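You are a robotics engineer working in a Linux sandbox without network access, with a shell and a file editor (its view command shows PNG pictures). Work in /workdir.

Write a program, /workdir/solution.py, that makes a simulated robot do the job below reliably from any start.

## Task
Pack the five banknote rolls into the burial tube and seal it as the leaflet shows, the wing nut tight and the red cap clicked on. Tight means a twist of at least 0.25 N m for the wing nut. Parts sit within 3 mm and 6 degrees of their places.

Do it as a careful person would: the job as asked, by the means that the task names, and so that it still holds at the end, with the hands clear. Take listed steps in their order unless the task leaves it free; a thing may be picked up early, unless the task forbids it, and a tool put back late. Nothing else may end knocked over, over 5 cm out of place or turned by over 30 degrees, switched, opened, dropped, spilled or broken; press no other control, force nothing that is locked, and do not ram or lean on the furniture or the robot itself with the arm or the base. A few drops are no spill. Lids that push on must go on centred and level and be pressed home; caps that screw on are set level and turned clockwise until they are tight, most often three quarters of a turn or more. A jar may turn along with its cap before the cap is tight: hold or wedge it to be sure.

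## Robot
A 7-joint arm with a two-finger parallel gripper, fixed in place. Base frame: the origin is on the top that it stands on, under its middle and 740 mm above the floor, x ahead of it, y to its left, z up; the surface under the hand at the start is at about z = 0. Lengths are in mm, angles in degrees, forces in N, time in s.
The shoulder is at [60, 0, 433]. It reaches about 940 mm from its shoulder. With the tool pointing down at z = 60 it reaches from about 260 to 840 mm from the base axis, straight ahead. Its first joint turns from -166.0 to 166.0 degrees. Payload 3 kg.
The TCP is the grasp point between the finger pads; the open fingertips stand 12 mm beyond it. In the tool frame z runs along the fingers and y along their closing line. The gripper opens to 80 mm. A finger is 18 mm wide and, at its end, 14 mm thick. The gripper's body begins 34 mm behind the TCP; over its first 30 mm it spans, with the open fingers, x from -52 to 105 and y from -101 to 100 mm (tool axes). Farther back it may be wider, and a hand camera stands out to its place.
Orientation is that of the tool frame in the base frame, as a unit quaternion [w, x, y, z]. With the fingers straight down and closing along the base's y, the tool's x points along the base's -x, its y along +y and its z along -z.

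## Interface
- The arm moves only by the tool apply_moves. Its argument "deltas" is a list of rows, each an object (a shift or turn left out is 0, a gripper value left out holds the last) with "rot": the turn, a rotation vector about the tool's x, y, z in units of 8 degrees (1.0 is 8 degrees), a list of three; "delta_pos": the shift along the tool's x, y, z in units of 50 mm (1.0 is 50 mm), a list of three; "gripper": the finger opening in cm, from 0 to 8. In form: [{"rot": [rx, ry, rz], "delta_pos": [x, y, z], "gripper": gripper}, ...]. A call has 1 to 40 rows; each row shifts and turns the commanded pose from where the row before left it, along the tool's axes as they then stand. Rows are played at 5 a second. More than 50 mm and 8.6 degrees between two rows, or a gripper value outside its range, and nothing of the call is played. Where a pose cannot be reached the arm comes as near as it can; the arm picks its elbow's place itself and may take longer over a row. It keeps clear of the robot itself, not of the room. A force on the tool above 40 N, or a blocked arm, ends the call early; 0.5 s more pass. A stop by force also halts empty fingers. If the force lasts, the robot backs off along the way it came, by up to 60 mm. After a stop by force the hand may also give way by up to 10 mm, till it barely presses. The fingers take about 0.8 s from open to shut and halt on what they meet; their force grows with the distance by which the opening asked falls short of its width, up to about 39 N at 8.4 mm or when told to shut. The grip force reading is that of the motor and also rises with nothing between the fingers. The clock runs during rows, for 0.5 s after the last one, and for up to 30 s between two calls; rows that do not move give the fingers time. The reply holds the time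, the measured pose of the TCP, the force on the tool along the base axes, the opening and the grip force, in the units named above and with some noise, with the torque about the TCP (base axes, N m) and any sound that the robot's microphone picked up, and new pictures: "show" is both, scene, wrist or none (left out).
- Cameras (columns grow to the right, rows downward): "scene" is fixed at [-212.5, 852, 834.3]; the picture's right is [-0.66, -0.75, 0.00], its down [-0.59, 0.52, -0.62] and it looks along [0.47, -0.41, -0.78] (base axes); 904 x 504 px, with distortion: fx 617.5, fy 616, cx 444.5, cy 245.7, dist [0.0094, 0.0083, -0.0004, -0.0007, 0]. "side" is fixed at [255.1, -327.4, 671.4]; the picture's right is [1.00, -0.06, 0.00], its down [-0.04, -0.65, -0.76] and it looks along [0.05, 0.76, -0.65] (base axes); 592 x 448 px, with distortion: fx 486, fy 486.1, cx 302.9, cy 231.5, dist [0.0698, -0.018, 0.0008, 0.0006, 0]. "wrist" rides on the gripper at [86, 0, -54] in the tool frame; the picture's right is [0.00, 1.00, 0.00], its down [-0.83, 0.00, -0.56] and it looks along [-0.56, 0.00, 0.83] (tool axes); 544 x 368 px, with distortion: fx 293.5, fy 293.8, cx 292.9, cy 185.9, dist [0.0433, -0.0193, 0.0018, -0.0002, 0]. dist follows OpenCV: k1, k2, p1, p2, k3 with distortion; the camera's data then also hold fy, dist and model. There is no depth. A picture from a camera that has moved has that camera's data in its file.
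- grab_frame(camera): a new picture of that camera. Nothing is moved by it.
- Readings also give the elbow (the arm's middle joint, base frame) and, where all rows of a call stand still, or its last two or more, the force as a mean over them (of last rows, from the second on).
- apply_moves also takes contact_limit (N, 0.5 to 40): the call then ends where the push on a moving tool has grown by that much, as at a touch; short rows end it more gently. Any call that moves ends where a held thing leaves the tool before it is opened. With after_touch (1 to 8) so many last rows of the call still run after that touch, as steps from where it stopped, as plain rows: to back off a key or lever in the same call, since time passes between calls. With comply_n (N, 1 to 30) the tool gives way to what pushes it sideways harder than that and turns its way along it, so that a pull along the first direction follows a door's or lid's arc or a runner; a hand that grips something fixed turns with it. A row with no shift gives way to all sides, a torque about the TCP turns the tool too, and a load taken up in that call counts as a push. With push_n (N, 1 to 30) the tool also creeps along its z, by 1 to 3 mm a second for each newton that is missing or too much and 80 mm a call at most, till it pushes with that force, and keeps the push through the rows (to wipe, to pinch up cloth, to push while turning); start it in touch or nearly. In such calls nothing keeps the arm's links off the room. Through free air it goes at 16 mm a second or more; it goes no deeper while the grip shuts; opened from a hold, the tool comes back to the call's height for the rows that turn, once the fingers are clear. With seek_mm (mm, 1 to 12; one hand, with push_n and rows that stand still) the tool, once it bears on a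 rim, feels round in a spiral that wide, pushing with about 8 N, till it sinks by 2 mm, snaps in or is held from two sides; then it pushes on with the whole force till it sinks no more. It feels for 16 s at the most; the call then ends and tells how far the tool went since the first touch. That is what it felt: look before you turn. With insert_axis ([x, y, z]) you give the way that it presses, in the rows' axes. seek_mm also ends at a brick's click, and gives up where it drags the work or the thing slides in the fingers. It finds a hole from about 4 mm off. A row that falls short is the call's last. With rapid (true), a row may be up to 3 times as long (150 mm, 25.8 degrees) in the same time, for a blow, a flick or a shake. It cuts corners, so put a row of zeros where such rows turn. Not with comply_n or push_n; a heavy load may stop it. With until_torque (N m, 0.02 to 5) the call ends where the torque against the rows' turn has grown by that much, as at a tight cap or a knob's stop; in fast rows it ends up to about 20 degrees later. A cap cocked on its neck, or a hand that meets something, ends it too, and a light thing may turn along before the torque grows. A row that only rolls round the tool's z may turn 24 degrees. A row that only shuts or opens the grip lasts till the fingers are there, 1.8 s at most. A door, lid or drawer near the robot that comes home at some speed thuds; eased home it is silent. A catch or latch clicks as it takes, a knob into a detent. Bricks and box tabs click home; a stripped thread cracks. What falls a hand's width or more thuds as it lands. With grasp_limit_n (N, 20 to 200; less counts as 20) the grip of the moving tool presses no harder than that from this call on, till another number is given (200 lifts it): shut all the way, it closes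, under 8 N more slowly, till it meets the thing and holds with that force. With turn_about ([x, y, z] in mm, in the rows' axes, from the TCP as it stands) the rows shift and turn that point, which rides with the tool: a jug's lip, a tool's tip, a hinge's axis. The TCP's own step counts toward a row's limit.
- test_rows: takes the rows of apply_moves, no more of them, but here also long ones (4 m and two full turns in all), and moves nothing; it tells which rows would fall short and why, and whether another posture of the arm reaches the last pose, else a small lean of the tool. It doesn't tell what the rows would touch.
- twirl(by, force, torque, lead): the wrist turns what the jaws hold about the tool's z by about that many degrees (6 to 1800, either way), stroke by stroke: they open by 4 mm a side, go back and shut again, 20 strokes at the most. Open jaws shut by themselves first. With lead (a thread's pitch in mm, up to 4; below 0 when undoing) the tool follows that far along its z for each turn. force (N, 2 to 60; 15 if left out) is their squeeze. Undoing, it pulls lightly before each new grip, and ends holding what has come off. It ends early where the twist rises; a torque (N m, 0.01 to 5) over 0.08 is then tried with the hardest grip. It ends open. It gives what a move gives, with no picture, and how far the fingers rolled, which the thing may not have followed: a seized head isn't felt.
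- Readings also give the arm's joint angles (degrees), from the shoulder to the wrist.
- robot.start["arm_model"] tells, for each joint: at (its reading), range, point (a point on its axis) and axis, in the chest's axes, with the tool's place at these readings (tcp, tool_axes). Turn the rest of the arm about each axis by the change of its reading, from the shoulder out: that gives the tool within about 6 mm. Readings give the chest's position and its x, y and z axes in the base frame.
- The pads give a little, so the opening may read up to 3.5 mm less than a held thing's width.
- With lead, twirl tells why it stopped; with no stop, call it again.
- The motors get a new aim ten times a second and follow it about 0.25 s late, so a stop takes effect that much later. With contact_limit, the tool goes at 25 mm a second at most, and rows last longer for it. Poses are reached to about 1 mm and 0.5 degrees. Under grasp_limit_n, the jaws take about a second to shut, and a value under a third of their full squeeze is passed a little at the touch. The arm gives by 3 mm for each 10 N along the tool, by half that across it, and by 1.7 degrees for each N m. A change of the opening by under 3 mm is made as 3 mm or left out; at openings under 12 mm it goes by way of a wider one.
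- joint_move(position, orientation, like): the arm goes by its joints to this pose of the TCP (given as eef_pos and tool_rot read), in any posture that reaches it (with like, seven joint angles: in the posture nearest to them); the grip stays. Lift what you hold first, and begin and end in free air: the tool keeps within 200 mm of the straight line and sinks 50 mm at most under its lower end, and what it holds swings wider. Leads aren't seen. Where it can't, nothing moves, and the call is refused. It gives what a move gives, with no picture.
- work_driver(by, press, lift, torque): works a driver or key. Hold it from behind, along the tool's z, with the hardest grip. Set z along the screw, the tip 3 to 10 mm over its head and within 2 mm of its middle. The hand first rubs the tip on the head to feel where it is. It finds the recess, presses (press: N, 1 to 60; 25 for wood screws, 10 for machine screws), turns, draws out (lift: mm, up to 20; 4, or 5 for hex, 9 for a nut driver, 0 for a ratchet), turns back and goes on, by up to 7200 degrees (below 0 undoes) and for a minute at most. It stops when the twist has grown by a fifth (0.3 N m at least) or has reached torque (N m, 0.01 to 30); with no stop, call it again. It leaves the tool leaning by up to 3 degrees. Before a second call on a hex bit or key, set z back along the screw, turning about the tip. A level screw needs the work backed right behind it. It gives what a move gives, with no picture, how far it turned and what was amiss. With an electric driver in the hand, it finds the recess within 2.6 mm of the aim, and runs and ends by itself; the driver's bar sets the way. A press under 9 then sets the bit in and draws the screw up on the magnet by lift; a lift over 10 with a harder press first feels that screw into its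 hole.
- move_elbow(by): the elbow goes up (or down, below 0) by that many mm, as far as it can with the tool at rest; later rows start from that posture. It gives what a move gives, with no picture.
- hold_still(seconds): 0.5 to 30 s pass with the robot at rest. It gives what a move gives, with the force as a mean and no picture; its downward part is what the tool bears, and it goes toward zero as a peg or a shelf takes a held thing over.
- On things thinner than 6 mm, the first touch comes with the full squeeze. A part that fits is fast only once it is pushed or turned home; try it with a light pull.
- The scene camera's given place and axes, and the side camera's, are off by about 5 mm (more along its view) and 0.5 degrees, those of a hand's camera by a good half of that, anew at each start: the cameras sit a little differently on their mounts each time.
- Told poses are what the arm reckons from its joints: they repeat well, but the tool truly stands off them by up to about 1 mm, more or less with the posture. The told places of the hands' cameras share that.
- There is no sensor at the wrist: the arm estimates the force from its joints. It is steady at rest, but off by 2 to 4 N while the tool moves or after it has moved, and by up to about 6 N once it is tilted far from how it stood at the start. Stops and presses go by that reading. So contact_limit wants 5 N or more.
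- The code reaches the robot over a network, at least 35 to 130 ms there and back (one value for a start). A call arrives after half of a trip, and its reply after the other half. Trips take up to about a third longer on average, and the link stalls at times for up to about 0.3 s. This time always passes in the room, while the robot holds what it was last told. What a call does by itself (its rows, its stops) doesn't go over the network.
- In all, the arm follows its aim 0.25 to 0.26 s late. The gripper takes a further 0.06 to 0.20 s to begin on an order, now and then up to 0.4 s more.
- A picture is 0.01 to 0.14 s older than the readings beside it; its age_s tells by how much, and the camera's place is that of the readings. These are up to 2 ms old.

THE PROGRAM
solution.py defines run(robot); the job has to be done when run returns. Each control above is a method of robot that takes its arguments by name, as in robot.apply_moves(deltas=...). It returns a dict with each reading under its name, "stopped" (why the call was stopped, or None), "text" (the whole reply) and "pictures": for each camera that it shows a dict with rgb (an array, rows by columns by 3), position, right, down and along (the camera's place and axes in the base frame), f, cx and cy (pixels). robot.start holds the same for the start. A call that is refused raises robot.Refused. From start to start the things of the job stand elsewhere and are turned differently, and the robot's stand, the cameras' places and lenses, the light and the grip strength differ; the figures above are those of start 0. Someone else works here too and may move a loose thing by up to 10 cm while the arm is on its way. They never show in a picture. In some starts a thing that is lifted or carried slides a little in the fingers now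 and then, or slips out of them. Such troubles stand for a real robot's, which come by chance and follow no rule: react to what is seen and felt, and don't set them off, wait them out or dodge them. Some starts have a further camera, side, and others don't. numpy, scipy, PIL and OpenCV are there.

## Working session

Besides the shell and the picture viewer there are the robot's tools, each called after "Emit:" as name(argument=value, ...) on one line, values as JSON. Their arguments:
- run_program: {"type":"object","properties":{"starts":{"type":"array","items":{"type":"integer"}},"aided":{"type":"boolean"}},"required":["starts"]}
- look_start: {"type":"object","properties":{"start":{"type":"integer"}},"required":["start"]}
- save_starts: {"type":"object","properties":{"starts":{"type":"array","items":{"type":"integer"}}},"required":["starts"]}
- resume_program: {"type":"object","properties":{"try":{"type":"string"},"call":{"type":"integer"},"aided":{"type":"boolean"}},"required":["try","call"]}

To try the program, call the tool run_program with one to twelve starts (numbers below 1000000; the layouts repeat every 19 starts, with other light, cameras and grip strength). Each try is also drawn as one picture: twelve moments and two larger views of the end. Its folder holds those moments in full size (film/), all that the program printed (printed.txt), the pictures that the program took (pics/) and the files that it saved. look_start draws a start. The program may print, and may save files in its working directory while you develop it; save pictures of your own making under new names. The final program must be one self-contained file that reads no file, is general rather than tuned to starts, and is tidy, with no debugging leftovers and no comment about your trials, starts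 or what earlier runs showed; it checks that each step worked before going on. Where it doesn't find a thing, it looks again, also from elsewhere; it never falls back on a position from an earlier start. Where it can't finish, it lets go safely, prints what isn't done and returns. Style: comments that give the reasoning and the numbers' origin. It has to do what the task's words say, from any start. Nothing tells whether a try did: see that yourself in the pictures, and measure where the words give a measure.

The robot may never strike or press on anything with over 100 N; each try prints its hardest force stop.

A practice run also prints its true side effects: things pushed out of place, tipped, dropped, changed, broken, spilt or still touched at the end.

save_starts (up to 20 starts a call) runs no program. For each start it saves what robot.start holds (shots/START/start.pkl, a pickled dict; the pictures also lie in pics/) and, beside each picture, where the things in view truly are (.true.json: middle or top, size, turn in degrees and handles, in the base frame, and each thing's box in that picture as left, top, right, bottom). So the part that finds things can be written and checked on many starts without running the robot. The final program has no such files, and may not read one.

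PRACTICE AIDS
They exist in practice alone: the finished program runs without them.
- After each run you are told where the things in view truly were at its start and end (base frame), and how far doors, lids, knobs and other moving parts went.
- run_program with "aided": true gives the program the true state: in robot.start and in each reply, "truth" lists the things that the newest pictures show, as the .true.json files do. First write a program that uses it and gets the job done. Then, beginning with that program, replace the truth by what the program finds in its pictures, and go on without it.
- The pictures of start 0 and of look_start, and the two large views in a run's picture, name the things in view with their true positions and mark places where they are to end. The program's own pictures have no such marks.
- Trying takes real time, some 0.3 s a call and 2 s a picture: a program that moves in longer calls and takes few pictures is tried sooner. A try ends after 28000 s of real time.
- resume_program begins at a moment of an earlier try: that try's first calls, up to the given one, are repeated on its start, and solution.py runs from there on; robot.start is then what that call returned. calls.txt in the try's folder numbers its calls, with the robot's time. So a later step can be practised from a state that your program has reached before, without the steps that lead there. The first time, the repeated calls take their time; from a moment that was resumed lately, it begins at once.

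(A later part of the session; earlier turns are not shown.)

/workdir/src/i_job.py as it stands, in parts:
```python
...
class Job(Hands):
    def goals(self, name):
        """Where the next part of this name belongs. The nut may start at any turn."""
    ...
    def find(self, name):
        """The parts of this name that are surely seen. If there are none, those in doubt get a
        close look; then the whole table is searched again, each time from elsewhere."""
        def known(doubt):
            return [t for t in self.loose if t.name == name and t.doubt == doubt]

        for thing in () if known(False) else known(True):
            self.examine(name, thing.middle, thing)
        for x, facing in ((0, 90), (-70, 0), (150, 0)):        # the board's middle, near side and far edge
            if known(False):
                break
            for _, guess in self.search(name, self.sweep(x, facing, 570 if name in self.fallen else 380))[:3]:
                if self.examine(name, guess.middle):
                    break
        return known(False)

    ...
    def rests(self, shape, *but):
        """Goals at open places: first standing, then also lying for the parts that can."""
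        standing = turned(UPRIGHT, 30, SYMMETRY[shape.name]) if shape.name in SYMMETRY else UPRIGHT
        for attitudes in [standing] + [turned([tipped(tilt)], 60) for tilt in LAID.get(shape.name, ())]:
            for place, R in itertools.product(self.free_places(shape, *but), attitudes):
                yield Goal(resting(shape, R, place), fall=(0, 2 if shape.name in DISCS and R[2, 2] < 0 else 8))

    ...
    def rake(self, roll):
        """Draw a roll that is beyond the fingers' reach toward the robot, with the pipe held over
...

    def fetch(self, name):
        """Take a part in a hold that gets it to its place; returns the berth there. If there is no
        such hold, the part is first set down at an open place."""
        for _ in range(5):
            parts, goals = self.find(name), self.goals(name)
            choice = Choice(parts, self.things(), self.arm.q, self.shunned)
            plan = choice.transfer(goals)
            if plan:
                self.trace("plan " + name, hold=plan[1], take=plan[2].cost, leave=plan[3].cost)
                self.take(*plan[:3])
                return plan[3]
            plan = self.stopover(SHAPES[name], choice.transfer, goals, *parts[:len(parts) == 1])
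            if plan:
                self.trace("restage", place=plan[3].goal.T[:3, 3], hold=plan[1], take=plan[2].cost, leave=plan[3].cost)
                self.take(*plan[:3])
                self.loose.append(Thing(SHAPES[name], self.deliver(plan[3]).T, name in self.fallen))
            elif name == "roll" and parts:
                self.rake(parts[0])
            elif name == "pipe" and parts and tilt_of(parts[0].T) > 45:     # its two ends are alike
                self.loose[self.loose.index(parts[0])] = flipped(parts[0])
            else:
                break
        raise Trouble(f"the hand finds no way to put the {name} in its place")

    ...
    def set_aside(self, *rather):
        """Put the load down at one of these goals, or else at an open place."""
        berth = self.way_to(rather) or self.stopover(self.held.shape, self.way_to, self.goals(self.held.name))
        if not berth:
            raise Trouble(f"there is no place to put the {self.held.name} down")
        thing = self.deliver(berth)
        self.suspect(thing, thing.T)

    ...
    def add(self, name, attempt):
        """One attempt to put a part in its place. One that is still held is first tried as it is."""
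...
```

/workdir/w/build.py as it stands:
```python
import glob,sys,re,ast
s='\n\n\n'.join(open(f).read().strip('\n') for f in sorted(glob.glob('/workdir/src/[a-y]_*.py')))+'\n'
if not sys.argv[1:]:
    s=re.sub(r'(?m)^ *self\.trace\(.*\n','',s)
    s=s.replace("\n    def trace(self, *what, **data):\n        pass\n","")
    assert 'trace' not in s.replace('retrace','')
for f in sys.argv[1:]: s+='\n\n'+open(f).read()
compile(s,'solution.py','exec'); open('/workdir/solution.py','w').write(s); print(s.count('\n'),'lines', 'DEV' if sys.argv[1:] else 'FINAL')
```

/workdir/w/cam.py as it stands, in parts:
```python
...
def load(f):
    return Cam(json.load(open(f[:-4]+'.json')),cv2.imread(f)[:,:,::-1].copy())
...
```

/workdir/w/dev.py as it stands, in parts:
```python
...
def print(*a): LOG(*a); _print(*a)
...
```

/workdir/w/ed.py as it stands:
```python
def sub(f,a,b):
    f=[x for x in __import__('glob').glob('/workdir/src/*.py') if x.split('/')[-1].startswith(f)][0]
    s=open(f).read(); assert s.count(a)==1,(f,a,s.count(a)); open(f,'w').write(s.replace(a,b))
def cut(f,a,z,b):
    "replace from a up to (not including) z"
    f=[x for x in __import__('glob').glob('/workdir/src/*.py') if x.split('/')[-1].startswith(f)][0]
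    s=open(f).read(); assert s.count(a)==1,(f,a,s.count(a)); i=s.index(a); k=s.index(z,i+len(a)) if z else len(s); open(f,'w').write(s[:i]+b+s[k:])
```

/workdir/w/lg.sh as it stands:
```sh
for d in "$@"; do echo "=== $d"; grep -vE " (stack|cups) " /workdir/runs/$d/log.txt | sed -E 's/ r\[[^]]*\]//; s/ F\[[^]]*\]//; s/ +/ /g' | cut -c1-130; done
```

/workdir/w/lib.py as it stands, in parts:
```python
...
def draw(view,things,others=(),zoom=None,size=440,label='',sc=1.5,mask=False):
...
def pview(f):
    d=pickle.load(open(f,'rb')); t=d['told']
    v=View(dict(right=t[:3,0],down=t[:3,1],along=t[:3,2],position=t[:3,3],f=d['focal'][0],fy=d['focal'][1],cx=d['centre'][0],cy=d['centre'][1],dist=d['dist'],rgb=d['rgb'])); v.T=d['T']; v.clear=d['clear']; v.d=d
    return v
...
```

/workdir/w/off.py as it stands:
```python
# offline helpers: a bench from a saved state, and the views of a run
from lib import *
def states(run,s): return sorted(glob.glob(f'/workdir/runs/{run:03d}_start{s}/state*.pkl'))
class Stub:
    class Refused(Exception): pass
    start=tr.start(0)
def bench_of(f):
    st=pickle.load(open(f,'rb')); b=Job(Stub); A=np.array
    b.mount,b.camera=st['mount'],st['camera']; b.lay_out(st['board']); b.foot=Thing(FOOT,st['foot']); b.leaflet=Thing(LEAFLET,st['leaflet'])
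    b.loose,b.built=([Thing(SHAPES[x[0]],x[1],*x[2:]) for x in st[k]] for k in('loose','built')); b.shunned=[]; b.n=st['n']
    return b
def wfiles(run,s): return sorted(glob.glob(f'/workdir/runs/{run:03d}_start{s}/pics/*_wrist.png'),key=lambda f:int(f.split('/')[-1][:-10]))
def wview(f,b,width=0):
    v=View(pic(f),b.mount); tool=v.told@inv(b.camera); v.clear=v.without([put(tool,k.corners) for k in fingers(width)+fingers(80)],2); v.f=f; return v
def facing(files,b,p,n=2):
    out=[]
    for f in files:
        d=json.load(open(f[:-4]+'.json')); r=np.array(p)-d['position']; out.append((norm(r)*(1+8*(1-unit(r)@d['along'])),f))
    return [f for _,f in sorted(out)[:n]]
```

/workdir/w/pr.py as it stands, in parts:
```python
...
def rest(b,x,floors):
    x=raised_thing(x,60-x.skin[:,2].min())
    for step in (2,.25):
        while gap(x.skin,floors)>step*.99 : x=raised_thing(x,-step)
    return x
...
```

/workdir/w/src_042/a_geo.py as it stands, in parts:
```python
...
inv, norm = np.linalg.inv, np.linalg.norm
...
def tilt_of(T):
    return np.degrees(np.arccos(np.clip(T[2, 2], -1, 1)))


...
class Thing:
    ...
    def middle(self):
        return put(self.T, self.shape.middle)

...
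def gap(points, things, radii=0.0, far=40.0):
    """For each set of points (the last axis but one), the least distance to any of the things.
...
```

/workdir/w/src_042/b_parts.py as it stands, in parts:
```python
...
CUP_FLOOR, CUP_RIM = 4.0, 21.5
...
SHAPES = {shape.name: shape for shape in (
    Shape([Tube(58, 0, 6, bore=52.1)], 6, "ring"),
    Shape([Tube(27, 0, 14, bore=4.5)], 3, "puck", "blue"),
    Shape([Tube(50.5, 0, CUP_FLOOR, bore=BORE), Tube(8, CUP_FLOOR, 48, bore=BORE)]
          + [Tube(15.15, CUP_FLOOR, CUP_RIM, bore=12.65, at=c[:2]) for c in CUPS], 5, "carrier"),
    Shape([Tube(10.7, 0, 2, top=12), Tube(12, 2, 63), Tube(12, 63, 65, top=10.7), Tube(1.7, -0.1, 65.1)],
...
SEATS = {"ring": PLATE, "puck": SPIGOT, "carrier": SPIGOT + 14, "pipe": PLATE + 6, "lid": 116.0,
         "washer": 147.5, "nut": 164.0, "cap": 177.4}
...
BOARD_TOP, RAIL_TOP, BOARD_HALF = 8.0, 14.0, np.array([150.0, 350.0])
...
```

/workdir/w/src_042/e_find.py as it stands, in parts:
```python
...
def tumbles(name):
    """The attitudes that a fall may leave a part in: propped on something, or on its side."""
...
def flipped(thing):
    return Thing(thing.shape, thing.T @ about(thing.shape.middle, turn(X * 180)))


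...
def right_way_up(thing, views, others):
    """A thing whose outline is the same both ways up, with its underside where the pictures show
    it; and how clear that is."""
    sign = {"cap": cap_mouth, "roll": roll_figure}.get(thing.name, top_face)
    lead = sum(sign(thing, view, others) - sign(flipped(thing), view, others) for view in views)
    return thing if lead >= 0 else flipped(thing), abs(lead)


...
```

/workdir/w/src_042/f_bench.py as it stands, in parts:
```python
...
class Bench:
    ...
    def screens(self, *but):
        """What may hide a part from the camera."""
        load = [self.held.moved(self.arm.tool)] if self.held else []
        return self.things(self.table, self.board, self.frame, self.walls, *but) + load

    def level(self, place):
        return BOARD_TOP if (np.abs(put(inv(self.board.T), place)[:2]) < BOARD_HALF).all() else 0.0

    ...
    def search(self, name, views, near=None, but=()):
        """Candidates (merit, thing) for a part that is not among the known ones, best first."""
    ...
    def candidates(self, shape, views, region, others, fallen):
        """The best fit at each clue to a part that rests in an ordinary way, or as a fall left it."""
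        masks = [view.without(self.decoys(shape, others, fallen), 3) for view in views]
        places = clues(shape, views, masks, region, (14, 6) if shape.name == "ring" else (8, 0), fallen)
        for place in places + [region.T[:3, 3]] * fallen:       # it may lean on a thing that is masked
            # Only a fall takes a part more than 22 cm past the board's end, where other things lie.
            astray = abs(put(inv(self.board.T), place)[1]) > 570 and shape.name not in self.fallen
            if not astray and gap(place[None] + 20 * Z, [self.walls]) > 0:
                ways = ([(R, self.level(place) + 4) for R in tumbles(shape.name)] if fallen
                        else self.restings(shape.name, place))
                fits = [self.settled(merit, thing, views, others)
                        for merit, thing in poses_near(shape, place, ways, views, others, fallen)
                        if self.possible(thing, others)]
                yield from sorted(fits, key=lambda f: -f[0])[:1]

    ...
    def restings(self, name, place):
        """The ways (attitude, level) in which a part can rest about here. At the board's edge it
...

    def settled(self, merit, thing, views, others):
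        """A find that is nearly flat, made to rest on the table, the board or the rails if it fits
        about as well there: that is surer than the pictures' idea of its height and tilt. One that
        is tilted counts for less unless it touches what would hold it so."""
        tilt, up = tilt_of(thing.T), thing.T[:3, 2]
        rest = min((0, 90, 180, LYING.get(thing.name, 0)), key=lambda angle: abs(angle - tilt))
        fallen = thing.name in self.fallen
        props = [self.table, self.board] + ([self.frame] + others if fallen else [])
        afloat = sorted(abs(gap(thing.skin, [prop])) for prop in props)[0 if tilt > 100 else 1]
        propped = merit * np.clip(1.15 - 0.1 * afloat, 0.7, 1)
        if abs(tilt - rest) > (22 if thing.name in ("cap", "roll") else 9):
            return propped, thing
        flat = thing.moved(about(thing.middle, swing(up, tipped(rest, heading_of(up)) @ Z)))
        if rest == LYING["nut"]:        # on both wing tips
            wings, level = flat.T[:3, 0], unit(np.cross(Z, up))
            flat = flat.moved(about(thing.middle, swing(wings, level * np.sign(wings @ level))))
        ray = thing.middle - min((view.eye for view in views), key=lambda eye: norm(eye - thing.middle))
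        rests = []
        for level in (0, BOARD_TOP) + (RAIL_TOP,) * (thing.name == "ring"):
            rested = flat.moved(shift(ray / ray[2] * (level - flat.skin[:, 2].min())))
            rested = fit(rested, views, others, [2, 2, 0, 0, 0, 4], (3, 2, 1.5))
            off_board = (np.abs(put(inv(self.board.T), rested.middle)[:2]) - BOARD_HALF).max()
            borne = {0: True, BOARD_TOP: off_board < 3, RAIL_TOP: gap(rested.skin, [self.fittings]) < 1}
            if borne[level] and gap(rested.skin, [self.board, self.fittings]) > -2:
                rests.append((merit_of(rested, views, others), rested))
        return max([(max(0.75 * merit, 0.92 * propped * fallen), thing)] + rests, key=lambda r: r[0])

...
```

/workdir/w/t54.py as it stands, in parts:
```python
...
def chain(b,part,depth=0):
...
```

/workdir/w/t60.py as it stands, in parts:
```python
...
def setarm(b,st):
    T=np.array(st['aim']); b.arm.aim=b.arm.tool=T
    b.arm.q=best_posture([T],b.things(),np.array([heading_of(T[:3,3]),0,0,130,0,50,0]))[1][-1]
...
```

View /workdir/runs/042_start214/film.png

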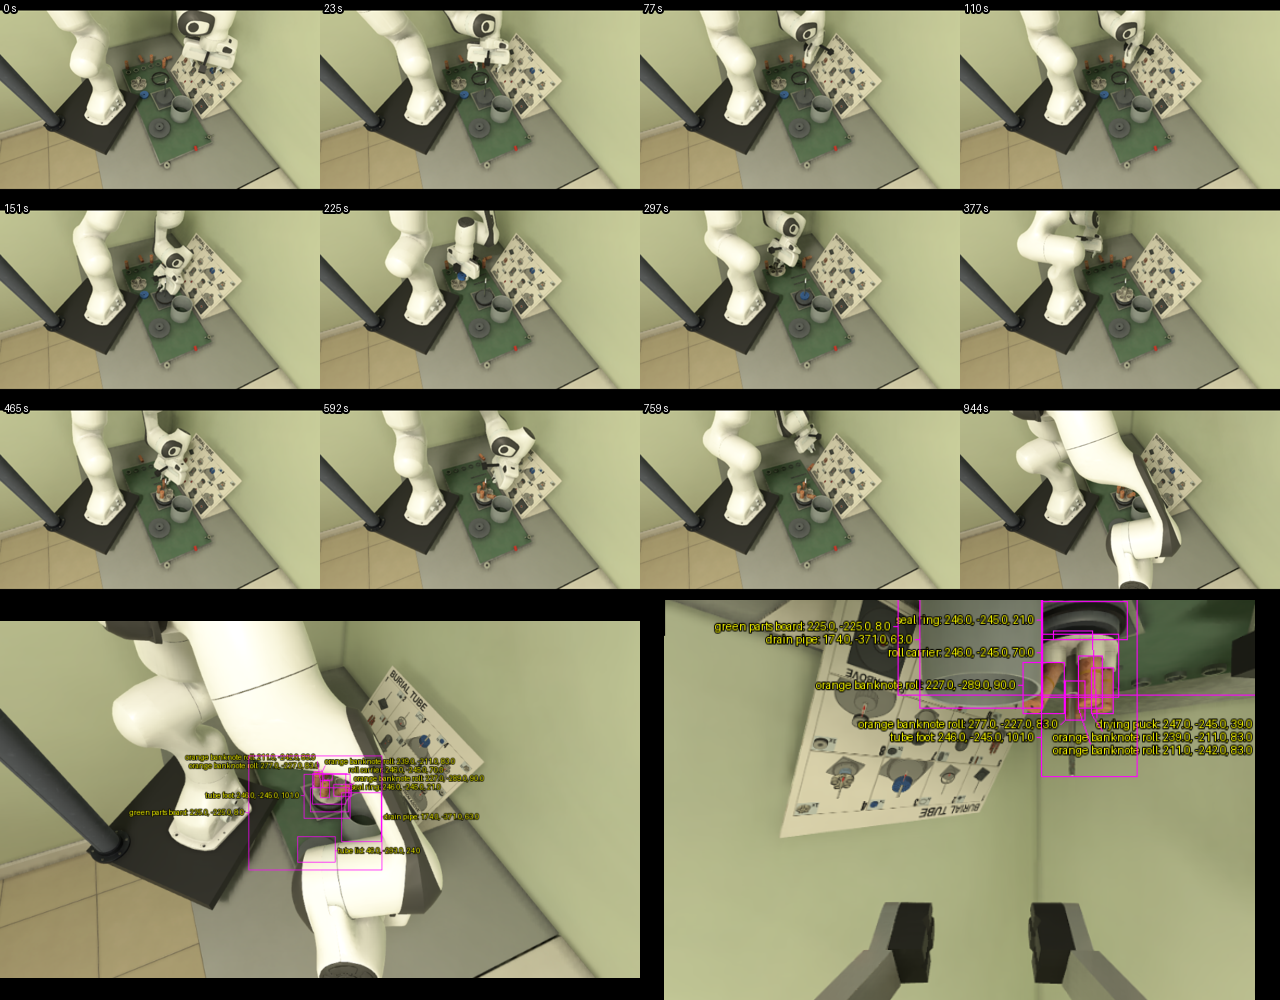

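```bash
cd /workdir; sh w/lg.sh 042_start214 | grep -E "^#2[4-6][0-9] .*examined"; cat src/e_find.py
```

```text
#251 593s examined roll d[ 5.4 -2.7 -41.4] E[ 14.1 13.9 -45.4] t0/55 merit=0.17
#254 605s examined roll d[ 5.4 -1.2 -41.4] E[ 14.2 15.4 -45.4] t0/55 merit=0.12
#257 626s examined roll d[154.6 192.3 19. ] E[-23.2 -34.8 21.1] t64/90 merit=0.24
#260 632s examined roll d[178.3 227.5 -2.1] E[ 0.5 0.4 -0. ] t90/90 merit=0.39

# ---------------------------------------------------------------------------------------------
# Finding things in pictures

def level_grid(xs, ys, z=0.0):
    return np.stack(np.broadcast_arrays(xs[None], ys[:, None], z), -1).astype(float)


def rough_board(views):
    """The board's pose to about a centimetre: the rectangle of its size that holds most of the
    green seen on the table, and has least green round it."""
    steps = np.arange(-1100, 1101, 8.0)
    grid = level_grid(steps, steps, BOARD_TOP)
    green = np.max([sample(view.tints["green"], uv) * view.sees(uv)
                    for view in views for uv in [view.pixels(grid)]], axis=0)
    green[norm(grid, axis=2) > 1050] = 0        # beyond the arm's reach
    window, found = level_grid(*[np.arange(-400, 401, 8.0)] * 2), []
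    for yaw in range(-90, 90, 3):
        outside = (np.abs((window @ spin(2, yaw))[..., :2]) - BOARD_HALF + 6).max(2)
        kernel = np.clip(-outside / 8, -1, 1) * (outside < 40)
        kernel += 0.3 * np.clip(-outside / 150, 0, 1)       # of equals, take the centred one
        fitness = cv2.filter2D(green, -1, kernel, borderType=cv2.BORDER_CONSTANT)
        found.append((fitness.max(), yaw, grid.reshape(-1, 3)[fitness.argmax()] * [1, 1, 0]))
    fitness, yaw, place = max(found, key=lambda f: f[0])
    if fitness < 250:       # under a tenth of the board
        return None
    outward = spin(2, yaw)[:, 0] @ (place - SHOULDER) > 0
    return pose(spin(2, yaw if outward else yaw + 180), place)


def matches(thing, motions, views, others, grade="coarse"):
    """For each of many small motions, how well it lays the thing's outline on the views' edges (and
    its body on its colour)."""
    merit = np.zeros(len(motions))
    for view in views:
        P, T, share = view.outline(thing, others)
        if len(P):
            every = max(1, len(P) // 70)
            P, T = put(motions, P[::every]), T[::every] @ np.swapaxes(motions[:, :3, :3], 1, 2)
            merit += share * np.average(view.likeness(P, T, grade), 0, (1, 2))
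            if thing.shape.tint:
                uv = view.pixels(0.8 * P + 0.2 * put(motions, thing.middle[None]))
                merit += share * sample(view.tints[thing.shape.tint], uv).mean(1)
    return merit


def best_motion(thing, motions, views, others, grade="coarse"):
    """The merit of the motion that matches best, and the thing so moved."""
    merit = matches(thing, motions, views, others, grade)
    return merit.max(), thing.moved(motions[merit.argmax()])


def slides(T, xs, ys, yaws=(0,)):
    """Motions in the plane of pose T."""
    return T @ np.array([pose(spin(2, a), (x, y, 0)) for a in yaws for x in xs for y in ys]) @ inv(T)


def shakes(centre, slack, axes=np.eye(3)):
    """Motions about a centre that fill a cloud of the given size; the first is none at all."""
    x = np.random.default_rng(1).normal(size=(400, 6)) * slack * np.linspace(0, 1, 400)[:, None] ** 0.3
    x, motions = x @ np.kron(np.eye(2), axes).T, np.tile(np.eye(4), (len(x), 1, 1))
    motions[:, :3, :3], motions[:, :3, 3] = Rotation.from_rotvec(x[:, 3:], degrees=True).as_matrix(), x[:, :3]
    return about(centre, motions)


def landmarks(board):
    return [Thing(BOARD, board), Thing(FITTINGS, board), Thing(FOOT, board @ shift(FOOT_PLACE))]


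def camera_shift(view, board, others):
    """The shift, in its own axes, that brings one view's camera onto the landmarks. The two edges
    of the foot's frame lie only 8 mm apart, so a fit from afar could take one for the other."""
    steps = np.array(list(itertools.product(range(-18, 19, 2), range(-18, 19, 2), (-8, 0, 8))))
    motions = np.array([shift(-view.T[:3, :3] @ step) for step in steps])
    merit = sum(matches(mark, motions, [view], others) for mark in landmarks(board) + [Thing(FRAME, board)])
    return steps[merit.argmax()]


def calibrate(views, board, others):
    """The true mount of the hand camera and the pose of the board, fitted together to the board's
    fixed edges in views from different sides. Returns both and the edges' median miss in pixels."""
    # Expected errors: the camera's mount is off by about 3 mm and 0.3 degrees, the board lies flat
    # on the table, and the arm adds under a millimetre to each view.
    slack = np.array([[3, 3, 4, 0.4, 0.4, 0.4], [20, 20, 0.5, 0.05, 0.05, 3]]
                     + [[0.3, 0.3, 0.3, 0.03, 0.03, 0.03]] * len(views))
    x = np.zeros(slack.shape)
    for k, view in enumerate(views):
        view.T = view.told
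        x[2 + k, :3] = camera_shift(view, board, others)
    for reach in (5, 5, 4, 3, 2.5, 2, 1.5, 1.5):
        mount, place = motion(x[0], 0 * Z), motion(x[1], board[:3, 3]) @ board
        marks, rows = landmarks(place), []
        for k, view in enumerate(views):
            view.T = view.told @ mount @ motion(x[2 + k], 0 * Z)
            P, gain, offsets = joined(
                view.sightings(mark, others + [m for m in marks if m is not mark], reach) for mark in marks)
            J = np.zeros((len(P),) + slack.shape)
            J[:, 0] = J[:, 2 + k] = -levers(P, gain, view.eye) @ np.kron(np.eye(2), view.T[:3, :3])
            J[:, 1] = levers(P, gain, place[:3, 3])
            rows.append(((J * slack).reshape(len(P), -1), offsets))
        J, offsets = joined(rows)
        x += slack * robust_step(J, offsets, reach, (x / slack).ravel()).reshape(slack.shape)
        x[2:] = x[2:].clip(-4 * slack[2:], 4 * slack[2:])       # more than that is a wrong edge
    for view in views:
        view.T = view.told @ mount
    return mount, place, np.median(np.abs(offsets))


def tipped(tilt, toward=90):
    """The turn that tips z by so many degrees toward a heading."""
    return spin(2, toward) @ spin(1, tilt) @ spin(2, -toward)


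def turned(attitudes, step, period=360):
    return [spin(2, yaw) @ R for R in attitudes for yaw in range(0, period, step)]


def resting(shape, R, place):
    """The pose of a shape in attitude R with its middle over a place and its lowest point on it."""
    return pose(R, place - R @ shape.middle * [1, 1, 0] - Z * (shape.skin @ R[2]).min())


# The ways each part can rest on a flat top: standing or on its side, and the nut also on its wing
# tips and the rim of its hub.
UPRIGHT, LYING = [np.eye(3)], {"puck": 90, "roll": 90, "pipe": 90, "washer": 90, "nut": 126, "cap": 90}
ATTITUDES = {"carrier": turned(UPRIGHT, 8, 72), "roll": UPRIGHT + turned([tipped(90)], 10, 180),
             "cap": UPRIGHT + turned([tipped(90)], 15),
             "nut": turned(UPRIGHT, 10, 180) + turned([tipped(LYING["nut"])], 10)
             + turned([tipped(90) @ spin(2, roll) for roll in (-14, 0, 14)], 10)}


def tumbles(name):
    """The attitudes that a fall may leave a part in: propped on something, or on its side."""
    leaning = turned([tipped(8)], 90) + turned([tipped(18)], 45) + turned([tipped(30)], 30)
    if name in SYMMETRY:
        return [R @ spin(2, yaw) for R in leaning for yaw in range(0, SYMMETRY[name], 18)]
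    sides = (90, 75, 60) if name == "roll" else (90,) * (name in LYING)
    return leaning + turned([tipped(tilt) for tilt in sides], 12)


# Circles (height, radius) on the tops of the grey parts. Of the fallen ones, only the pipe has its
# outline about equally far from its middle however it lies.
CIRCLES = {"ring": [(6, 58), (6, 52)], "pipe": [(110, 55), (110, 52)], "lid": [(16, 58), (31.5, 20.5)],
           "carrier": [(4, 50.5), (48, 8)], "washer": [(9, 15), (9, 4.4)]}
FALLEN_CIRCLES = {"pipe": [(55, 57)]}


class Region:
    """The part of the table that a search covers, in cells of 2 mm: a rectangle round pose T."""
    CELL = 2.0

    def __init__(self, T, half_x, half_y):
        self.T, self.half = T, np.array([half_x, half_y])
        self.grid = put(T, level_grid(*(np.arange(-h, h, self.CELL) for h in self.half)))

    def count(self, P, weights, spread):
        """The weights summed near each cell."""
        cells = ((put(inv(self.T), P)[:, :2] + self.half) / self.CELL).round().astype(int)
        inside = ((cells >= 0) & (cells < self.grid.shape[1::-1])).all(1)
        sums = np.zeros(self.grid.shape[:2])
        np.add.at(sums, (cells[inside, 1], cells[inside, 0]), weights[inside])
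        return blur(sums, spread / self.CELL)

    def peaks(self, merit, count):
        top = (merit == cv2.dilate(merit, np.ones((9, 9)))) & (merit > max(0.15 * merit.max(), 1e-6))
        return self.grid[top][np.argsort(-merit[top])[:count]]


def clues(shape, views, masks, region, levels, fallen):
    """Places worth a closer search: patches of the part's colour, middles of its circles, or else
    spots where edges of many directions meet. masks leave out what is known."""
    if shape.tint:
        places = []
        for height, spread in ((12, 14), (55, 8)) if shape.name == "roll" else ((8, shape.radius / 2),):
            colour = sights = 0.5
            for view, mask in zip(views, masks):
                uv = view.pixels(region.grid + Z * (height + np.mean(levels)))
                seen = view.sees(uv, mask)
                colour, sights = colour + seen * sample(view.tints[shape.tint], uv), sights + seen
            merit = blur((colour - 0.5) / sights, spread / region.CELL)
            places += list(region.peaks(merit * (merit > 0.1), 5))
        return places
    merits, circles = [], (FALLEN_CIRCLES if fallen else CIRCLES).get(shape.name, [(shape.middle[2], 0)])
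    spread = 7 if shape.name in SMALL else 0.5 * shape.high[0]
    for level in levels:
        merit = 0
        for (view, mask), (height, radius) in itertools.product(zip(views, masks), circles):
            uv, along = (a[view.sees(view.edgels[0], mask)] for a in view.edgels)
            P = view.ground(uv, level + height)
            step = view.ground(uv + along, level + height) - P
            length, out = np.minimum(norm(step, axis=1), 3), np.cross(Z, unit(step))
            if radius:
                merit += sum(region.count(P + side * radius * out, length / radius ** 0.5, 7 if fallen else 2.5)
                             for side in (1, -1))
            else:
                doubled = (out[:, 0] + 1j * out[:, 1]) ** 2
                total, *aligned = (region.count(P, length * w, spread) for w in (1, doubled.real, doubled.imag))
                merit += total - np.hypot(*aligned)
        merits.append(merit)
    return list(region.peaks(np.max(merits, axis=0), 6))


def colouring(thing, views, others):
    """The share of the thing's body that shows its colour; 0.8 if none of it is in sight."""
    inside = thing.middle + 0.7 * (thing.skin - thing.middle)
    shown = [sample(view.tints[thing.shape.tint], uv)[view.sees(uv) & ~hidden(inside, view.eye, others, 1.5)]
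             for view in views for uv in [view.pixels(inside)]]
    return (sum(s.sum() for s in shown) + 0.8) / (sum(len(s) for s in shown) + 1)


def merit_of(thing, views, others):
    """How surely the views show the thing there: its edges, and its colour if it has one."""
    likeness = evidence(thing, views, others)[0]
    return likeness * colouring(thing, views, others) ** 2 if thing.shape.tint else likeness


def poses_near(shape, place, restings, views, others, fallen):
    """The best fits, with their merits, of a shape that rests at about this place in one of the
    given ways (attitude, level)."""
    # A clue is less exact for a roll or the nut than for the round parts, and least for a fallen one.
    reach, step = {"roll": (12, 3), "nut": (15, 2.5)}.get(shape.name, (6, 2))
    if fallen:
        reach, step = (15, 2.5) if shape.name in SMALL else (36, 4)
    steps = np.arange(-reach, reach + 1, step)
    motions, starts, fits = slides(np.eye(4), steps, steps), {}, []
    views = [view for view in views if view.sees(view.pixels(place + Z * restings[0][1]))] or views
    for R, level in restings:
        T = resting(shape, R, np.r_[place[:2], level])
        alike = starts.setdefault(round(tilt_of(T) / 45), [])
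        alike.append(best_motion(Thing(shape, T), motions, views, others))
    for _, thing in (start for alike in starts.values() for start in sorted(alike, key=lambda s: -s[0])[:3]):
        if shape.name in SMALL:     # edges of small parts lie close together and would mislead the fit
            for size in (1.5, 1, 0.5):
                cloud = shakes(thing.middle, size * np.array([1, 1, 1, 4, 4, 4]))
                thing = best_motion(thing, cloud, views, others, "fine")[1]
            fits.append(fit(thing, views, others, [3, 3, 3, 8, 8, 8], (1.5, 1.5)))
        else:
            for size in (5, 4, 2.5, 1.5) if fallen else ():
                thing = best_motion(thing, shakes(thing.middle, size), views, others)[1]
            fits.append(fit(thing, views, others, [6, 6, 3, 4, 4, 15], (5, 3.5, 2.5, 1.5)))
    return [(merit_of(thing, views, others), thing) for thing in fits]


def flipped(thing):
    return Thing(thing.shape, thing.T @ about(thing.shape.middle, turn(X * 180)))


def cap_mouth(cap, view, others):
    """How much the end that the cap's pose puts below looks like its open end; 1 is a clear sign."""
    eye = put(inv(cap.T), view.eye)
    facing, toward = -unit(eye - cap.shape.middle)[2], unit(eye * [1, 1, 0])
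    in_sight = view.sees(view.pixels(cap.skin)).all() and not hidden(cap.middle[None], view.eye, others)[0]
    if not in_sight or facing < -0.25:
        return 0.0
    if facing < 0.25:
        # From the side, the red outline narrows within 1 mm at the open end, within 2 at the dome.
        zs = np.arange(-6, 12, 0.1)
        P = np.outer(np.arange(-10, 10.1, 0.25), np.cross(Z, toward)) + zs[:, None, None] * Z
        shade = np.log(sample(view.rgb, view.pixels(put(cap.T, P))) + 4)
        width = np.clip(shade[..., 0] - shade[..., 1] - 0.2, 0, 0.6).sum(1)
        width /= np.median(width[zs > 5]) + 1e-6
        return -0.1 * ((width > 0.4) & (width < 0.85) & (zs < 5)).sum()
    # From the end, the hole is a dark spot with brighter red all round it: 3 times as bright in
    # shade, 1.25 times where light falls in. On the dome there is no such spot.
    spots = np.array([toward * r + Z * z for r in (-1.5, 0, 1.5) for z in np.arange(-2.5, 2.6, 0.5)])
    P = spots[:, None, None] + (spin(2, np.arange(0, 360, 30)) @ X)[:, None] * np.arange(0, 6.6, 0.5)[:, None]
    red, green, _ = np.moveaxis(sample(blur(view.rgb, 0.5), view.pixels(put(cap.T, P))) + 4, -1, 0)
    rim = (red * (red > 1.4 * green) * (norm(P[..., :2], axis=-1) < 7)).max(2).min(1)
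    return np.clip(8 * np.log((rim / red[:, 0, 0]).max() / 1.1 + 1e-3), -0.5, 1.5)


def roll_figure(roll, view, others):
    """How clearly the big dark figure shows where standing rolls have it, 11 to 21 mm above their
    foot; 1 is a clear sign."""
    toward = unit(put(inv(roll.T), view.eye) * [1, 1, 0])
    P = put(roll.T, (spin(2, np.arange(-66, 67, 4)) @ toward * 12)[:, None] + np.outer(np.arange(5, 61), Z))
    uv = view.pixels(P)
    seen = (view.sees(uv) & ~hidden(P.reshape(-1, 3), view.eye, others).reshape(P.shape[:2])).all(1)
    shade = np.log(sample(view.rgb[..., 1], uv) + 4)[seen]
    return np.clip(np.median(shade, axis=1, keepdims=True) - shade[:, 7:16] - 0.1, 0, 0.3).sum() / 5


def top_face(thing, view, others):
    """How much the face that the pose puts on top looks like the washer's or the puck's top; 1 is a
    clear sign. The bounds lie halfway between what tops and undersides show."""
    radius, height = thing.shape.high[::2]
    P = put(thing.T, np.kron(np.linspace(0.42, 0.85, 10)[:, None], spin(2, np.arange(0, 360, 4)) @ X) * radius
            + Z * height)
    uv, shade = view.pixels(P), np.log(view.rgb.mean(2) + 4)
    seen, green = view.sees(uv) & ~hidden(P, view.eye, others, 1), view.tints["green"] > 0
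    if seen.mean() < 0.3 or unit(view.eye - thing.middle) @ thing.T[:3, 2] < 0.3:
        return 0.0
    if thing.name == "puck":        # its vent holes vary the shade by 5 %, the grain alone by 0.3 %
        return np.log(np.median(np.abs(sample(blur(shade, 0.8) - blur(shade, 2.5), uv[seen]))) / 0.012 + 0.1)
    # The washer's steel is brighter than the board's green, and its rubber 0.6 times as bright. A face
    # that stands upright gets half the light. The grey table is 1.4 times as bright as the green.
    ground = np.median(shade[green]) if green.mean() > 0.01 else np.median(shade) - np.log(1.4)
    light = 0.5 + 0.5 * max(0, thing.T[2, 2])
    return 4 * (np.median(sample(shade, uv[seen])) - ground - np.log(0.85 * light))


def right_way_up(thing, views, others):
    """A thing whose outline is the same both ways up, with its underside where the pictures show
    it; and how clear that is."""
    sign = {"cap": cap_mouth, "roll": roll_figure}.get(thing.name, top_face)
    lead = sum(sign(thing, view, others) - sign(flipped(thing), view, others) for view in views)
    return thing if lead >= 0 else flipped(thing), abs(lead)


def pose_in_hand(thing, view, tool, pad):
    """How a held thing sits in the fingers, and the merit of that. It mostly sits as it was taken,
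    but it can sink between the pads and swivel about them: that has to fit clearly better."""
    axes, slack = tool[:3, :3], np.array([1.5, 0.5, 1.5, 0.7, 1.5, 0.7])
    sunk = np.array([shift(-Z * depth) @ about(pad, turn(axes[:, 1] * angle))
                     for depth in range(-2, 16) for angle in range(-15, 16, 3)])
    starts = [thing] + [best_motion(thing, motions, [view], [], grade)[1] for motions, grade in (
        (sunk, "coarse"), (sunk, "fine"), (shakes(pad, 3 * slack, axes), "coarse"))]
    if thing.name in SMALL:
        slid = np.array([shift(axes @ [x, 0, z]) for x in range(-7, 8) for z in range(-7, 8)])
        swivelled = [best_motion(thing.moved(about(pad, turn(axes[:, 1] * angle))), slid, [view], [])
                     for angle in range(-45, 46, 5)]
        starts += [start for _, start in sorted(swivelled, key=lambda s: -s[0])[:4]]
    fits = [fit(thing, [view], [], slack / 2, (3, 2, 1.5), axes)]
    for start in starts:
        fits.append(fit(start, [view], [], 2 * slack, (5, 3, 2, 1.5), axes))
        for size in (1, 0.4):
            start = best_motion(start, shakes(pad, size * slack, axes), [view], [], "fine")[1]
        fits.append(fit(start, [view], [], slack, (2, 1.5), axes))
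    merits = [evidence(t, [view], [])[0] * max(0.8, 1 - 0.03 * norm(t.skin - thing.skin, axis=1).mean())
              for t in fits]
    return fits[np.argmax(merits)], max(merits)
```

```bash
cd /workdir; for n in washer nut cap; do echo $n; grep -h -A3 "DROP $n" runs/*/log.txt | grep -E "DROP|TRUE" | sed -E 's/ +/ /g; s/\.0//g; s/#[0-9]+//; s/yaw.*//; s/(DROP|TRUE) \w+//' | tr '\n' ' ' | sed 's/ in /\n/g' | grep -v lift; echo; done; grep -h "TRUE roll" runs/*/log.txt | awk -F'[][, ]+' '{z=$6; t=$8; if (z>45 && t>8) print}' | sort -u
```

```text
washer

travel 0.32  at [393. -8. 230.]   [432, -155, 13] tilt 0  
travel 0.53  at [392. -8. 229.]   [408, -95, 13] tilt 180  
travel 0.72  at [394. 50. 230.]   [398, -35, 13] tilt 0  
travel 0.97  at [ 317. -176. 230.]   [287, -272, 13] tilt 180  

nut

travel 0.77  at [402. -15. 233.]   [422, -77, 19] tilt 0  
travel 0.19  at [ 211. -274. 238.]   [53, -309, 19] tilt 0  

cap

travel 0.39  at [ 249. -222. 250.]   [191, -262, 16] tilt 90  

   TRUE roll [222.0, -294.0, 86.0] tilt 55 yaw 109.0
```

```bash
cd /workdir/w; cat > e17.py <<'E'
from ed import *
sub('f_','''                ways = ([(R, self.level(place) + 4) for R in tumbles(shape.name)] if fallen
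                        else self.restings(shape.name, place))
''','''                ways = (self.landings if fallen else self.restings)(shape.name, place)
''')
sub('f_','''    def settled(self, merit''','''    def landings(self, name, place):
        """The ways in which a fall can leave a part about here. A roll may also lie on the cups."""
        levels = [self.level(place) + 4]
        if name == "roll" and norm((place - self.foot.middle)[:2]) < 90:
            levels.append(BOARD_TOP + SEATS["carrier"] + CUP_RIM - 4)
        return list(itertools.product(tumbles(name), levels))

    def settled(self, merit''')
sub('i_','''        """The parts of this name that are surely seen. If there are none, those in doubt get a
        close look; then the whole table is searched again, each time from elsewhere."""''','''        """The parts of this name that are surely seen, after a close look at those in doubt. While
        there is none, the whole table is searched again, each time from elsewhere."""''')
sub('i_','''        for thing in () if known(False) else known(True):''','''        for thing in known(True):''')
sub('i_','''            parts, goals = self.find(name), self.goals(name)
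''','''            parts, goals = self.find(name), self.goals(name)
            parts = [p for p in parts if gap(p.skin, self.built[2:]) < 3] or parts      # clear the cups first
''')
E
python3 e17.py; cat > t67.py <<'E'
from t60 import *
from t54 import chain
f='/workdir/runs/042_start214/state248.pkl'; st=pickle.load(open(f,'rb')); b=bench_of(f); setarm(b,st); b.fallen.add('roll')
V=[pview(f'/workdir/runs/042_start214/p{n}_examined.pkl') for n in (251,254)]
old=min(b.loose,key=lambda t:norm(t.middle-[222,-294,86])); print(old.name,old.middle)
for k in (1,2):
    F=b.search('roll',V[:k],old.middle,[old]); print([(round(m,2),t.middle.round(),round(tilt_of(t.T))) for m,t in F])
t=F[0][1]; cv2.imwrite('m.png',np.hstack([draw(v,[t],b.screens(old),zoom=b.built[2]) for v in V]))
print(right_way_up(t,V,b.screens(old))[1]); print(chain(b,t)); print(chain(b,flipped(t)))
E
python3 t67.py
```

```text
roll [ 230.74 -277.36   82.02]
[(np.float64(0.4), array([ 222., -294.,   86.]), 62), (np.float64(0.4), array([ 222., -294.,   86.]), 62), (np.float64(0.39), array([ 222., -294.,   87.]), 62), (np.float64(0.11), array([ 222., -309.,   39.]), 4), (np.float64(0.0), array([ 230., -333.,   20.]), 92)]
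[(np.float64(0.43), array([ 222., -294.,   87.]), 55), (np.float64(0.42), array([ 222., -294.,   87.]), 55), (np.float64(0.42), array([ 222., -294.,   87.]), 55), (np.float64(0.42), array([ 222., -294.,   87.]), 55), (np.float64(0.08), array([ 259., -218.,   78.]), 82), (np.float64(0.01), array([ 225., -297.,   39.]), 5), (np.float64(0.0), array([ 267., -294.,   40.]), 9), (np.float64(0.0), array([ 230., -333.,   23.]), 94)]
13.390224
[take -11 c28 -> 44 c27 tilt 0 fall 8 2s] DONE
[take 0 c31 -> -35 c21 tilt 90 fall 2 5s][take 30 c130 -> -60 c45 tilt 0 fall 11 3s] DONE
```

```bash
cd /workdir/w; cat > e18.py <<'E'
from ed import *
sub('i_','''            elif name == "roll" and parts:
                self.rake(parts[0])
            elif name == "pipe" and parts and tilt_of(parts[0].T) > 45:     # its two ends are alike
                self.loose[self.loose.index(parts[0])] = flipped(parts[0])
            else:
                break
''','''            elif not (parts and self.make_way(parts[0])):
                break
''')
sub('i_','''    def fetch(self, name):''','''    def make_way(self, part):
        """Do something about a part that the hand cannot take as it lies; returns whether anything was done."""
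        pipes = [t for t in self.loose if t.name == "pipe" and t is not part]
        if gap(part.skin, pipes, far=100) < 100:        # the palm reaches out 100 mm
            self.fetch("pipe")
            self.set_aside(*(rest for rest in self.rests(SHAPES["pipe"]) if norm(rest.T[:3, 3] - part.middle) > 190))
        elif part.name == "roll":
            self.rake(part)
        elif part.name == "pipe" and tilt_of(part.T) > 45:      # its ends are alike, so try the other one
            self.loose[self.loose.index(part)] = flipped(part)
        else:
            return False
        return True

    def fetch(self, name):''')
E
python3 e18.py; cat emb2.py r2.py; python3 emb2.py 42:214:248 42:218:73 42:212:54 42:215:364; cd ..; python3 w/build.py w/dev.py w/state.py w/r2.py
```

```text
import sys,pickle,numpy as np
def c(x): return x.tolist() if isinstance(x,(np.ndarray,np.generic)) else [c(y) for y in x] if isinstance(x,(list,tuple)) else x
L=[]
for a in sys.argv[1:]:
    r,s,n=map(int,a.split(':')); st=pickle.load(open(f'/workdir/runs/{r:03d}_start{s}/state{n:03d}.pkl','rb')); L.append({k:c(v) for k,v in st.items()})
open('/workdir/w/state.py','w').write('STS='+repr(L)+'\n')
def run(robot):
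    st=min(STS,key=lambda s:norm(np.array(s['aim'])[:3,3]-robot.start['eef_pos']))
    b=restore(Job,robot,st); b.arm.aim=b.arm.tool; b.fallen={b.loose[-1].name}
    steps=b.steps(); k=len(b.built); k+=(k>=8)+(k>12)
    try:
        for step in steps[k:k+1]: b.persist(*step[1:])
    except Trouble as e: print('STOP',e)
    b.withdraw()
2439 lines DEV
```

Emit:
resume_program(try="042_start218", call=73)

```text
start 218: the program ran to its end; ended at 260 s after 47 calls; force stops 0; side effects: none; picture: runs/043_start218/film.png
truly, at the start (base frame, mm): seal ring middle [388.0, 160.0, 17.0], turned -90.0 degrees; drying puck middle [218.0, 70.0, 15.0], turned -90.0 degrees; roll carrier middle [240.0, 170.0, 32.0], turned -90.0 degrees; orange banknote roll middle [367.0, 341.0, 41.0], turned 82.0 degrees; orange banknote roll middle [191.0, 340.0, 41.0], turned 172.0 degrees; orange banknote roll middle [448.0, 342.0, 41.0], turned -77.0 degrees; orange banknote roll middle [312.0, 400.0, 12.0], turned 177.0 degrees; orange banknote roll middle [208.0, 295.0, 41.0], turned -90.0 degrees; drain pipe middle [395.0, -186.0, 63.0], turned 11.0 degrees; tube lid middle [240.0, -175.0, 24.0], turned -90.0 degrees; sealing washer middle [313.0, -338.0, 13.0], turned -41.0 degrees; wing nut middle [366.0, -327.0, 19.0], turned 89.0 degrees; rod cap middle [466.0, -304.0, 16.0], turned 128.0 degrees
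truly, at the end (base frame, mm): seal ring middle [347.0, 0.0, 21.0], turned 173.0 degrees; drying puck middle [348.0, -1.0, 39.0], turned 77.0 degrees; roll carrier middle [240.0, 170.0, 32.0], turned -90.0 degrees; orange banknote roll middle [367.0, 341.0, 41.0], turned 82.0 degrees; orange banknote roll middle [191.0, 340.0, 41.0], turned 172.0 degrees; orange banknote roll middle [448.0, 342.0, 41.0], turned -77.0 degrees; orange banknote roll middle [312.0, 400.0, 12.0], turned 177.0 degrees; orange banknote roll middle [208.0, 295.0, 41.0], turned -90.0 degrees; drain pipe middle [395.0, -186.0, 63.0], turned 11.0 degrees; tube lid middle [240.0, -175.0, 24.0], turned -90.0 degrees; sealing washer middle [313.0, -338.0, 13.0], turned -41.0 degrees; wing nut middle [366.0, -327.0, 19.0], turned 89.0 degrees; rod cap middle [467.0, -303.0, 15.0], turned 38.0 degrees; tube foot middle [348.0, 0.0, 101.0], turned -90.0 degrees; burial tube leaflet middle [583.0, 0.0, 133.0], turned -90.0 degrees; green parts board middle [318.0, 0.0, 8.0], turned -90.0 degrees
```

Emit:
resume_program(try="042_start212", call=54)

```text
start 212: the program ran to its end; ended at 255 s after 53 calls; force stops 0; side effects: none; picture: runs/044_start212/film.png
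truly, at the start (base frame, mm): seal ring middle [388.0, 210.0, 17.0], turned -90.0 degrees; drying puck middle [236.0, 10.0, 15.0], turned -41.0 degrees; roll carrier middle [240.0, 220.0, 32.0], turned -90.0 degrees; orange banknote roll middle [509.0, 302.0, 12.0], turned 90.0 degrees; orange banknote roll middle [357.0, 386.0, 41.0], turned -147.0 degrees; orange banknote roll middle [294.0, 370.0, 41.0], turned -90.0 degrees; orange banknote roll middle [180.0, 371.0, 41.0], turned 57.0 degrees; orange banknote roll middle [240.0, 393.0, 41.0], turned 44.0 degrees; drain pipe middle [388.0, -110.0, 63.0], turned -90.0 degrees; tube lid middle [240.0, -125.0, 24.0], turned -90.0 degrees; sealing washer middle [290.0, -297.0, 13.0], turned -118.0 degrees; wing nut middle [197.0, -329.0, 8.0], turned 13.0 degrees; rod cap middle [433.0, -293.0, 16.0], turned 170.0 degrees
truly, at the end (base frame, mm): seal ring middle [348.0, 51.0, 21.0], turned -133.0 degrees; drying puck middle [348.0, 50.0, 39.0], turned -161.0 degrees; roll carrier middle [240.0, 220.0, 32.0], turned -90.0 degrees; orange banknote roll middle [509.0, 302.0, 12.0], turned 90.0 degrees; orange banknote roll middle [357.0, 386.0, 41.0], turned -147.0 degrees; orange banknote roll middle [294.0, 370.0, 41.0], turned -90.0 degrees; orange banknote roll middle [180.0, 371.0, 41.0], turned 57.0 degrees; orange banknote roll middle [240.0, 393.0, 41.0], turned 44.0 degrees; drain pipe middle [388.0, -200.0, 63.0], turned -60.0 degrees; tube lid middle [240.0, -125.0, 24.0], turned -90.0 degrees; sealing washer middle [290.0, -297.0, 13.0], turned -118.0 degrees; wing nut middle [197.0, -329.0, 8.0], turned 13.0 degrees; rod cap middle [433.0, -294.0, 15.0], turned -108.0 degrees; tube foot middle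 [348.0, 50.0, 101.0], turned -90.0 degrees; green parts board middle [318.0, 50.0, 8.0], turned -90.0 degrees; burial tube leaflet middle [583.0, 50.0, 133.0], turned -90.0 degrees
```

Emit:
resume_program(try="042_start214", call=248)

```text
start 214: the program ran to its end; ended at 1571 s after 284 calls; force stops 0; side effects: none; picture: runs/045_start214/film.png
truly, at the start (base frame, mm): seal ring middle [387.0, -161.0, 17.0], turned -135.0 degrees; drying puck middle [221.0, -122.0, 15.0], turned -139.0 degrees; roll carrier middle [290.0, -50.0, 32.0], turned -135.0 degrees; orange banknote roll middle [503.0, -141.0, 41.0], turned 40.0 degrees; orange banknote roll middle [520.0, 45.0, 12.0], turned 136.0 degrees; orange banknote roll middle [602.0, -133.0, 12.0], turned -131.0 degrees; orange banknote roll middle [393.0, 90.0, 41.0], turned -39.0 degrees; orange banknote roll middle [516.0, -41.0, 41.0], turned -118.0 degrees; drain pipe middle [175.0, -368.0, 63.0], turned 38.0 degrees; tube lid middle [46.0, -293.0, 24.0], turned -135.0 degrees; sealing washer middle [-116.0, -397.0, 9.0], turned 60.0 degrees; wing nut middle [98.0, -551.0, 19.0], turned 125.0 degrees; rod cap middle [13.0, -504.0, 16.0], turned -154.0 degrees; burial tube leaflet middle [412.0, -412.0, 133.0], turned -135.0 degrees; tube foot middle [246.0, -246.0, 101.0], turned -135.0 degrees; green parts board middle [225.0, -225.0, 8.0], turned -135.0 degrees
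truly, at the end (base frame, mm): seal ring middle [246.0, -247.0, 21.0], turned 155.0 degrees; drying puck middle [245.0, -247.0, 39.0], turned -33.0 degrees; roll carrier middle [273.0, -143.0, 40.0], turned -120.0 degrees; orange banknote roll middle [114.0, -318.0, 20.0], turned -5.0 degrees; orange banknote roll middle [306.0, -370.0, 14.0], turned 135.0 degrees; orange banknote roll middle [485.0, -15.0, 20.0], turned -152.0 degrees; orange banknote roll middle [204.0, -176.0, 27.0], turned -109.0 degrees; orange banknote roll middle [148.0, -321.0, 20.0], turned -5.0 degrees; drain pipe middle [41.0, -422.0, 63.0], turned -2.0 degrees; tube lid middle [46.0, -293.0, 24.0], turned -135.0 degrees; sealing washer middle [-116.0, -397.0, 9.0], turned 60.0 degrees; wing nut middle [98.0, -551.0, 19.0], turned 125.0 degrees; rod cap middle [13.0, -502.0, 15.0], turned 120.0 degrees; tube foot middle [246.0, -247.0, 101.0], turned -135.0 degrees; green parts board middle [225.0, -225.0, 8.0], turned -135.0 degrees; burial tube leaflet middle [412.0, -412.0, 133.0], turned -135.0 degrees
The roll is not yet as it should be.
Trouble with the roll: the hand did not arrive (stopped in row 6: the held thing left the tool; the commanded pose is now the measured one).
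The roll is not yet as it should be.
The roll is not yet as it should be.
Trouble with the roll: the hand did not arrive (stopped in row 6: the held thing left the tool; the commanded pose is now the measured one).
The roll is not yet as it should be.
Trouble with the roll: there is no room to take the roll.
STOP seven attempts with the roll failed
```

Emit:
resume_program(try="042_start215", call=364)

```text
start 215: the program ran to its end; ended at 1146 s after 36 calls; force stops 0; side effects: none; picture: runs/046_start215/film.png
truly, at the start (base frame, mm): seal ring middle [388.0, 210.0, 17.0], turned -90.0 degrees; drying puck middle [218.0, 120.0, 15.0], turned -90.0 degrees; roll carrier middle [240.0, 220.0, 32.0], turned -90.0 degrees; orange banknote roll middle [465.0, 385.0, 41.0], turned 9.0 degrees; orange banknote roll middle [373.0, 345.0, 41.0], turned -90.0 degrees; orange banknote roll middle [320.0, 382.0, 41.0], turned 22.0 degrees; orange banknote roll middle [262.0, 377.0, 41.0], turned 33.0 degrees; orange banknote roll middle [170.0, 345.0, 41.0], turned 18.0 degrees; drain pipe middle [388.0, -121.0, 63.0], turned -139.0 degrees; tube lid middle [240.0, -125.0, 24.0], turned -90.0 degrees; sealing washer middle [262.0, -305.0, 11.0], turned 112.0 degrees; wing nut middle [441.0, -285.0, 19.0], turned 178.0 degrees; rod cap middle [317.0, -297.0, 15.0], turned 17.0 degrees; burial tube leaflet middle [583.0, 50.0, 133.0], turned -90.0 degrees; tube foot middle [348.0, 50.0, 101.0], turned -90.0 degrees; green parts board middle [318.0, 50.0, 8.0], turned -90.0 degrees
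truly, at the end (base frame, mm): seal ring middle [348.0, 50.0, 21.0], turned 163.0 degrees; drying puck middle [347.0, 50.0, 39.0], turned -112.0 degrees; roll carrier middle [348.0, 49.0, 70.0], turned -89.0 degrees; orange banknote roll middle [359.0, 17.0, 83.0], turned -55.0 degrees; orange banknote roll middle [320.0, 28.0, 83.0], turned 138.0 degrees; orange banknote roll middle [383.0, 49.0, 83.0], turned -90.0 degrees; orange banknote roll middle [319.0, 69.0, 83.0], turned 127.0 degrees; orange banknote roll middle [358.0, 82.0, 83.0], turned 127.0 degrees; drain pipe middle [248.0, 259.0, 63.0], turned -70.0 degrees; tube lid middle [240.0, -125.0, 24.0], turned -90.0 degrees; sealing washer middle [262.0, -305.0, 11.0], turned 112.0 degrees; wing nut middle [441.0, -285.0, 19.0], turned 178.0 degrees; rod cap middle [317.0, -297.0, 15.0], turned 17.0 degrees; burial tube leaflet middle [583.0, 50.0, 133.0], turned -90.0 degrees; tube foot middle [347.0, 50.0, 101.0], turned -90.0 degrees; green parts board middle [318.0, 50.0, 8.0], turned -90.0 degrees
```

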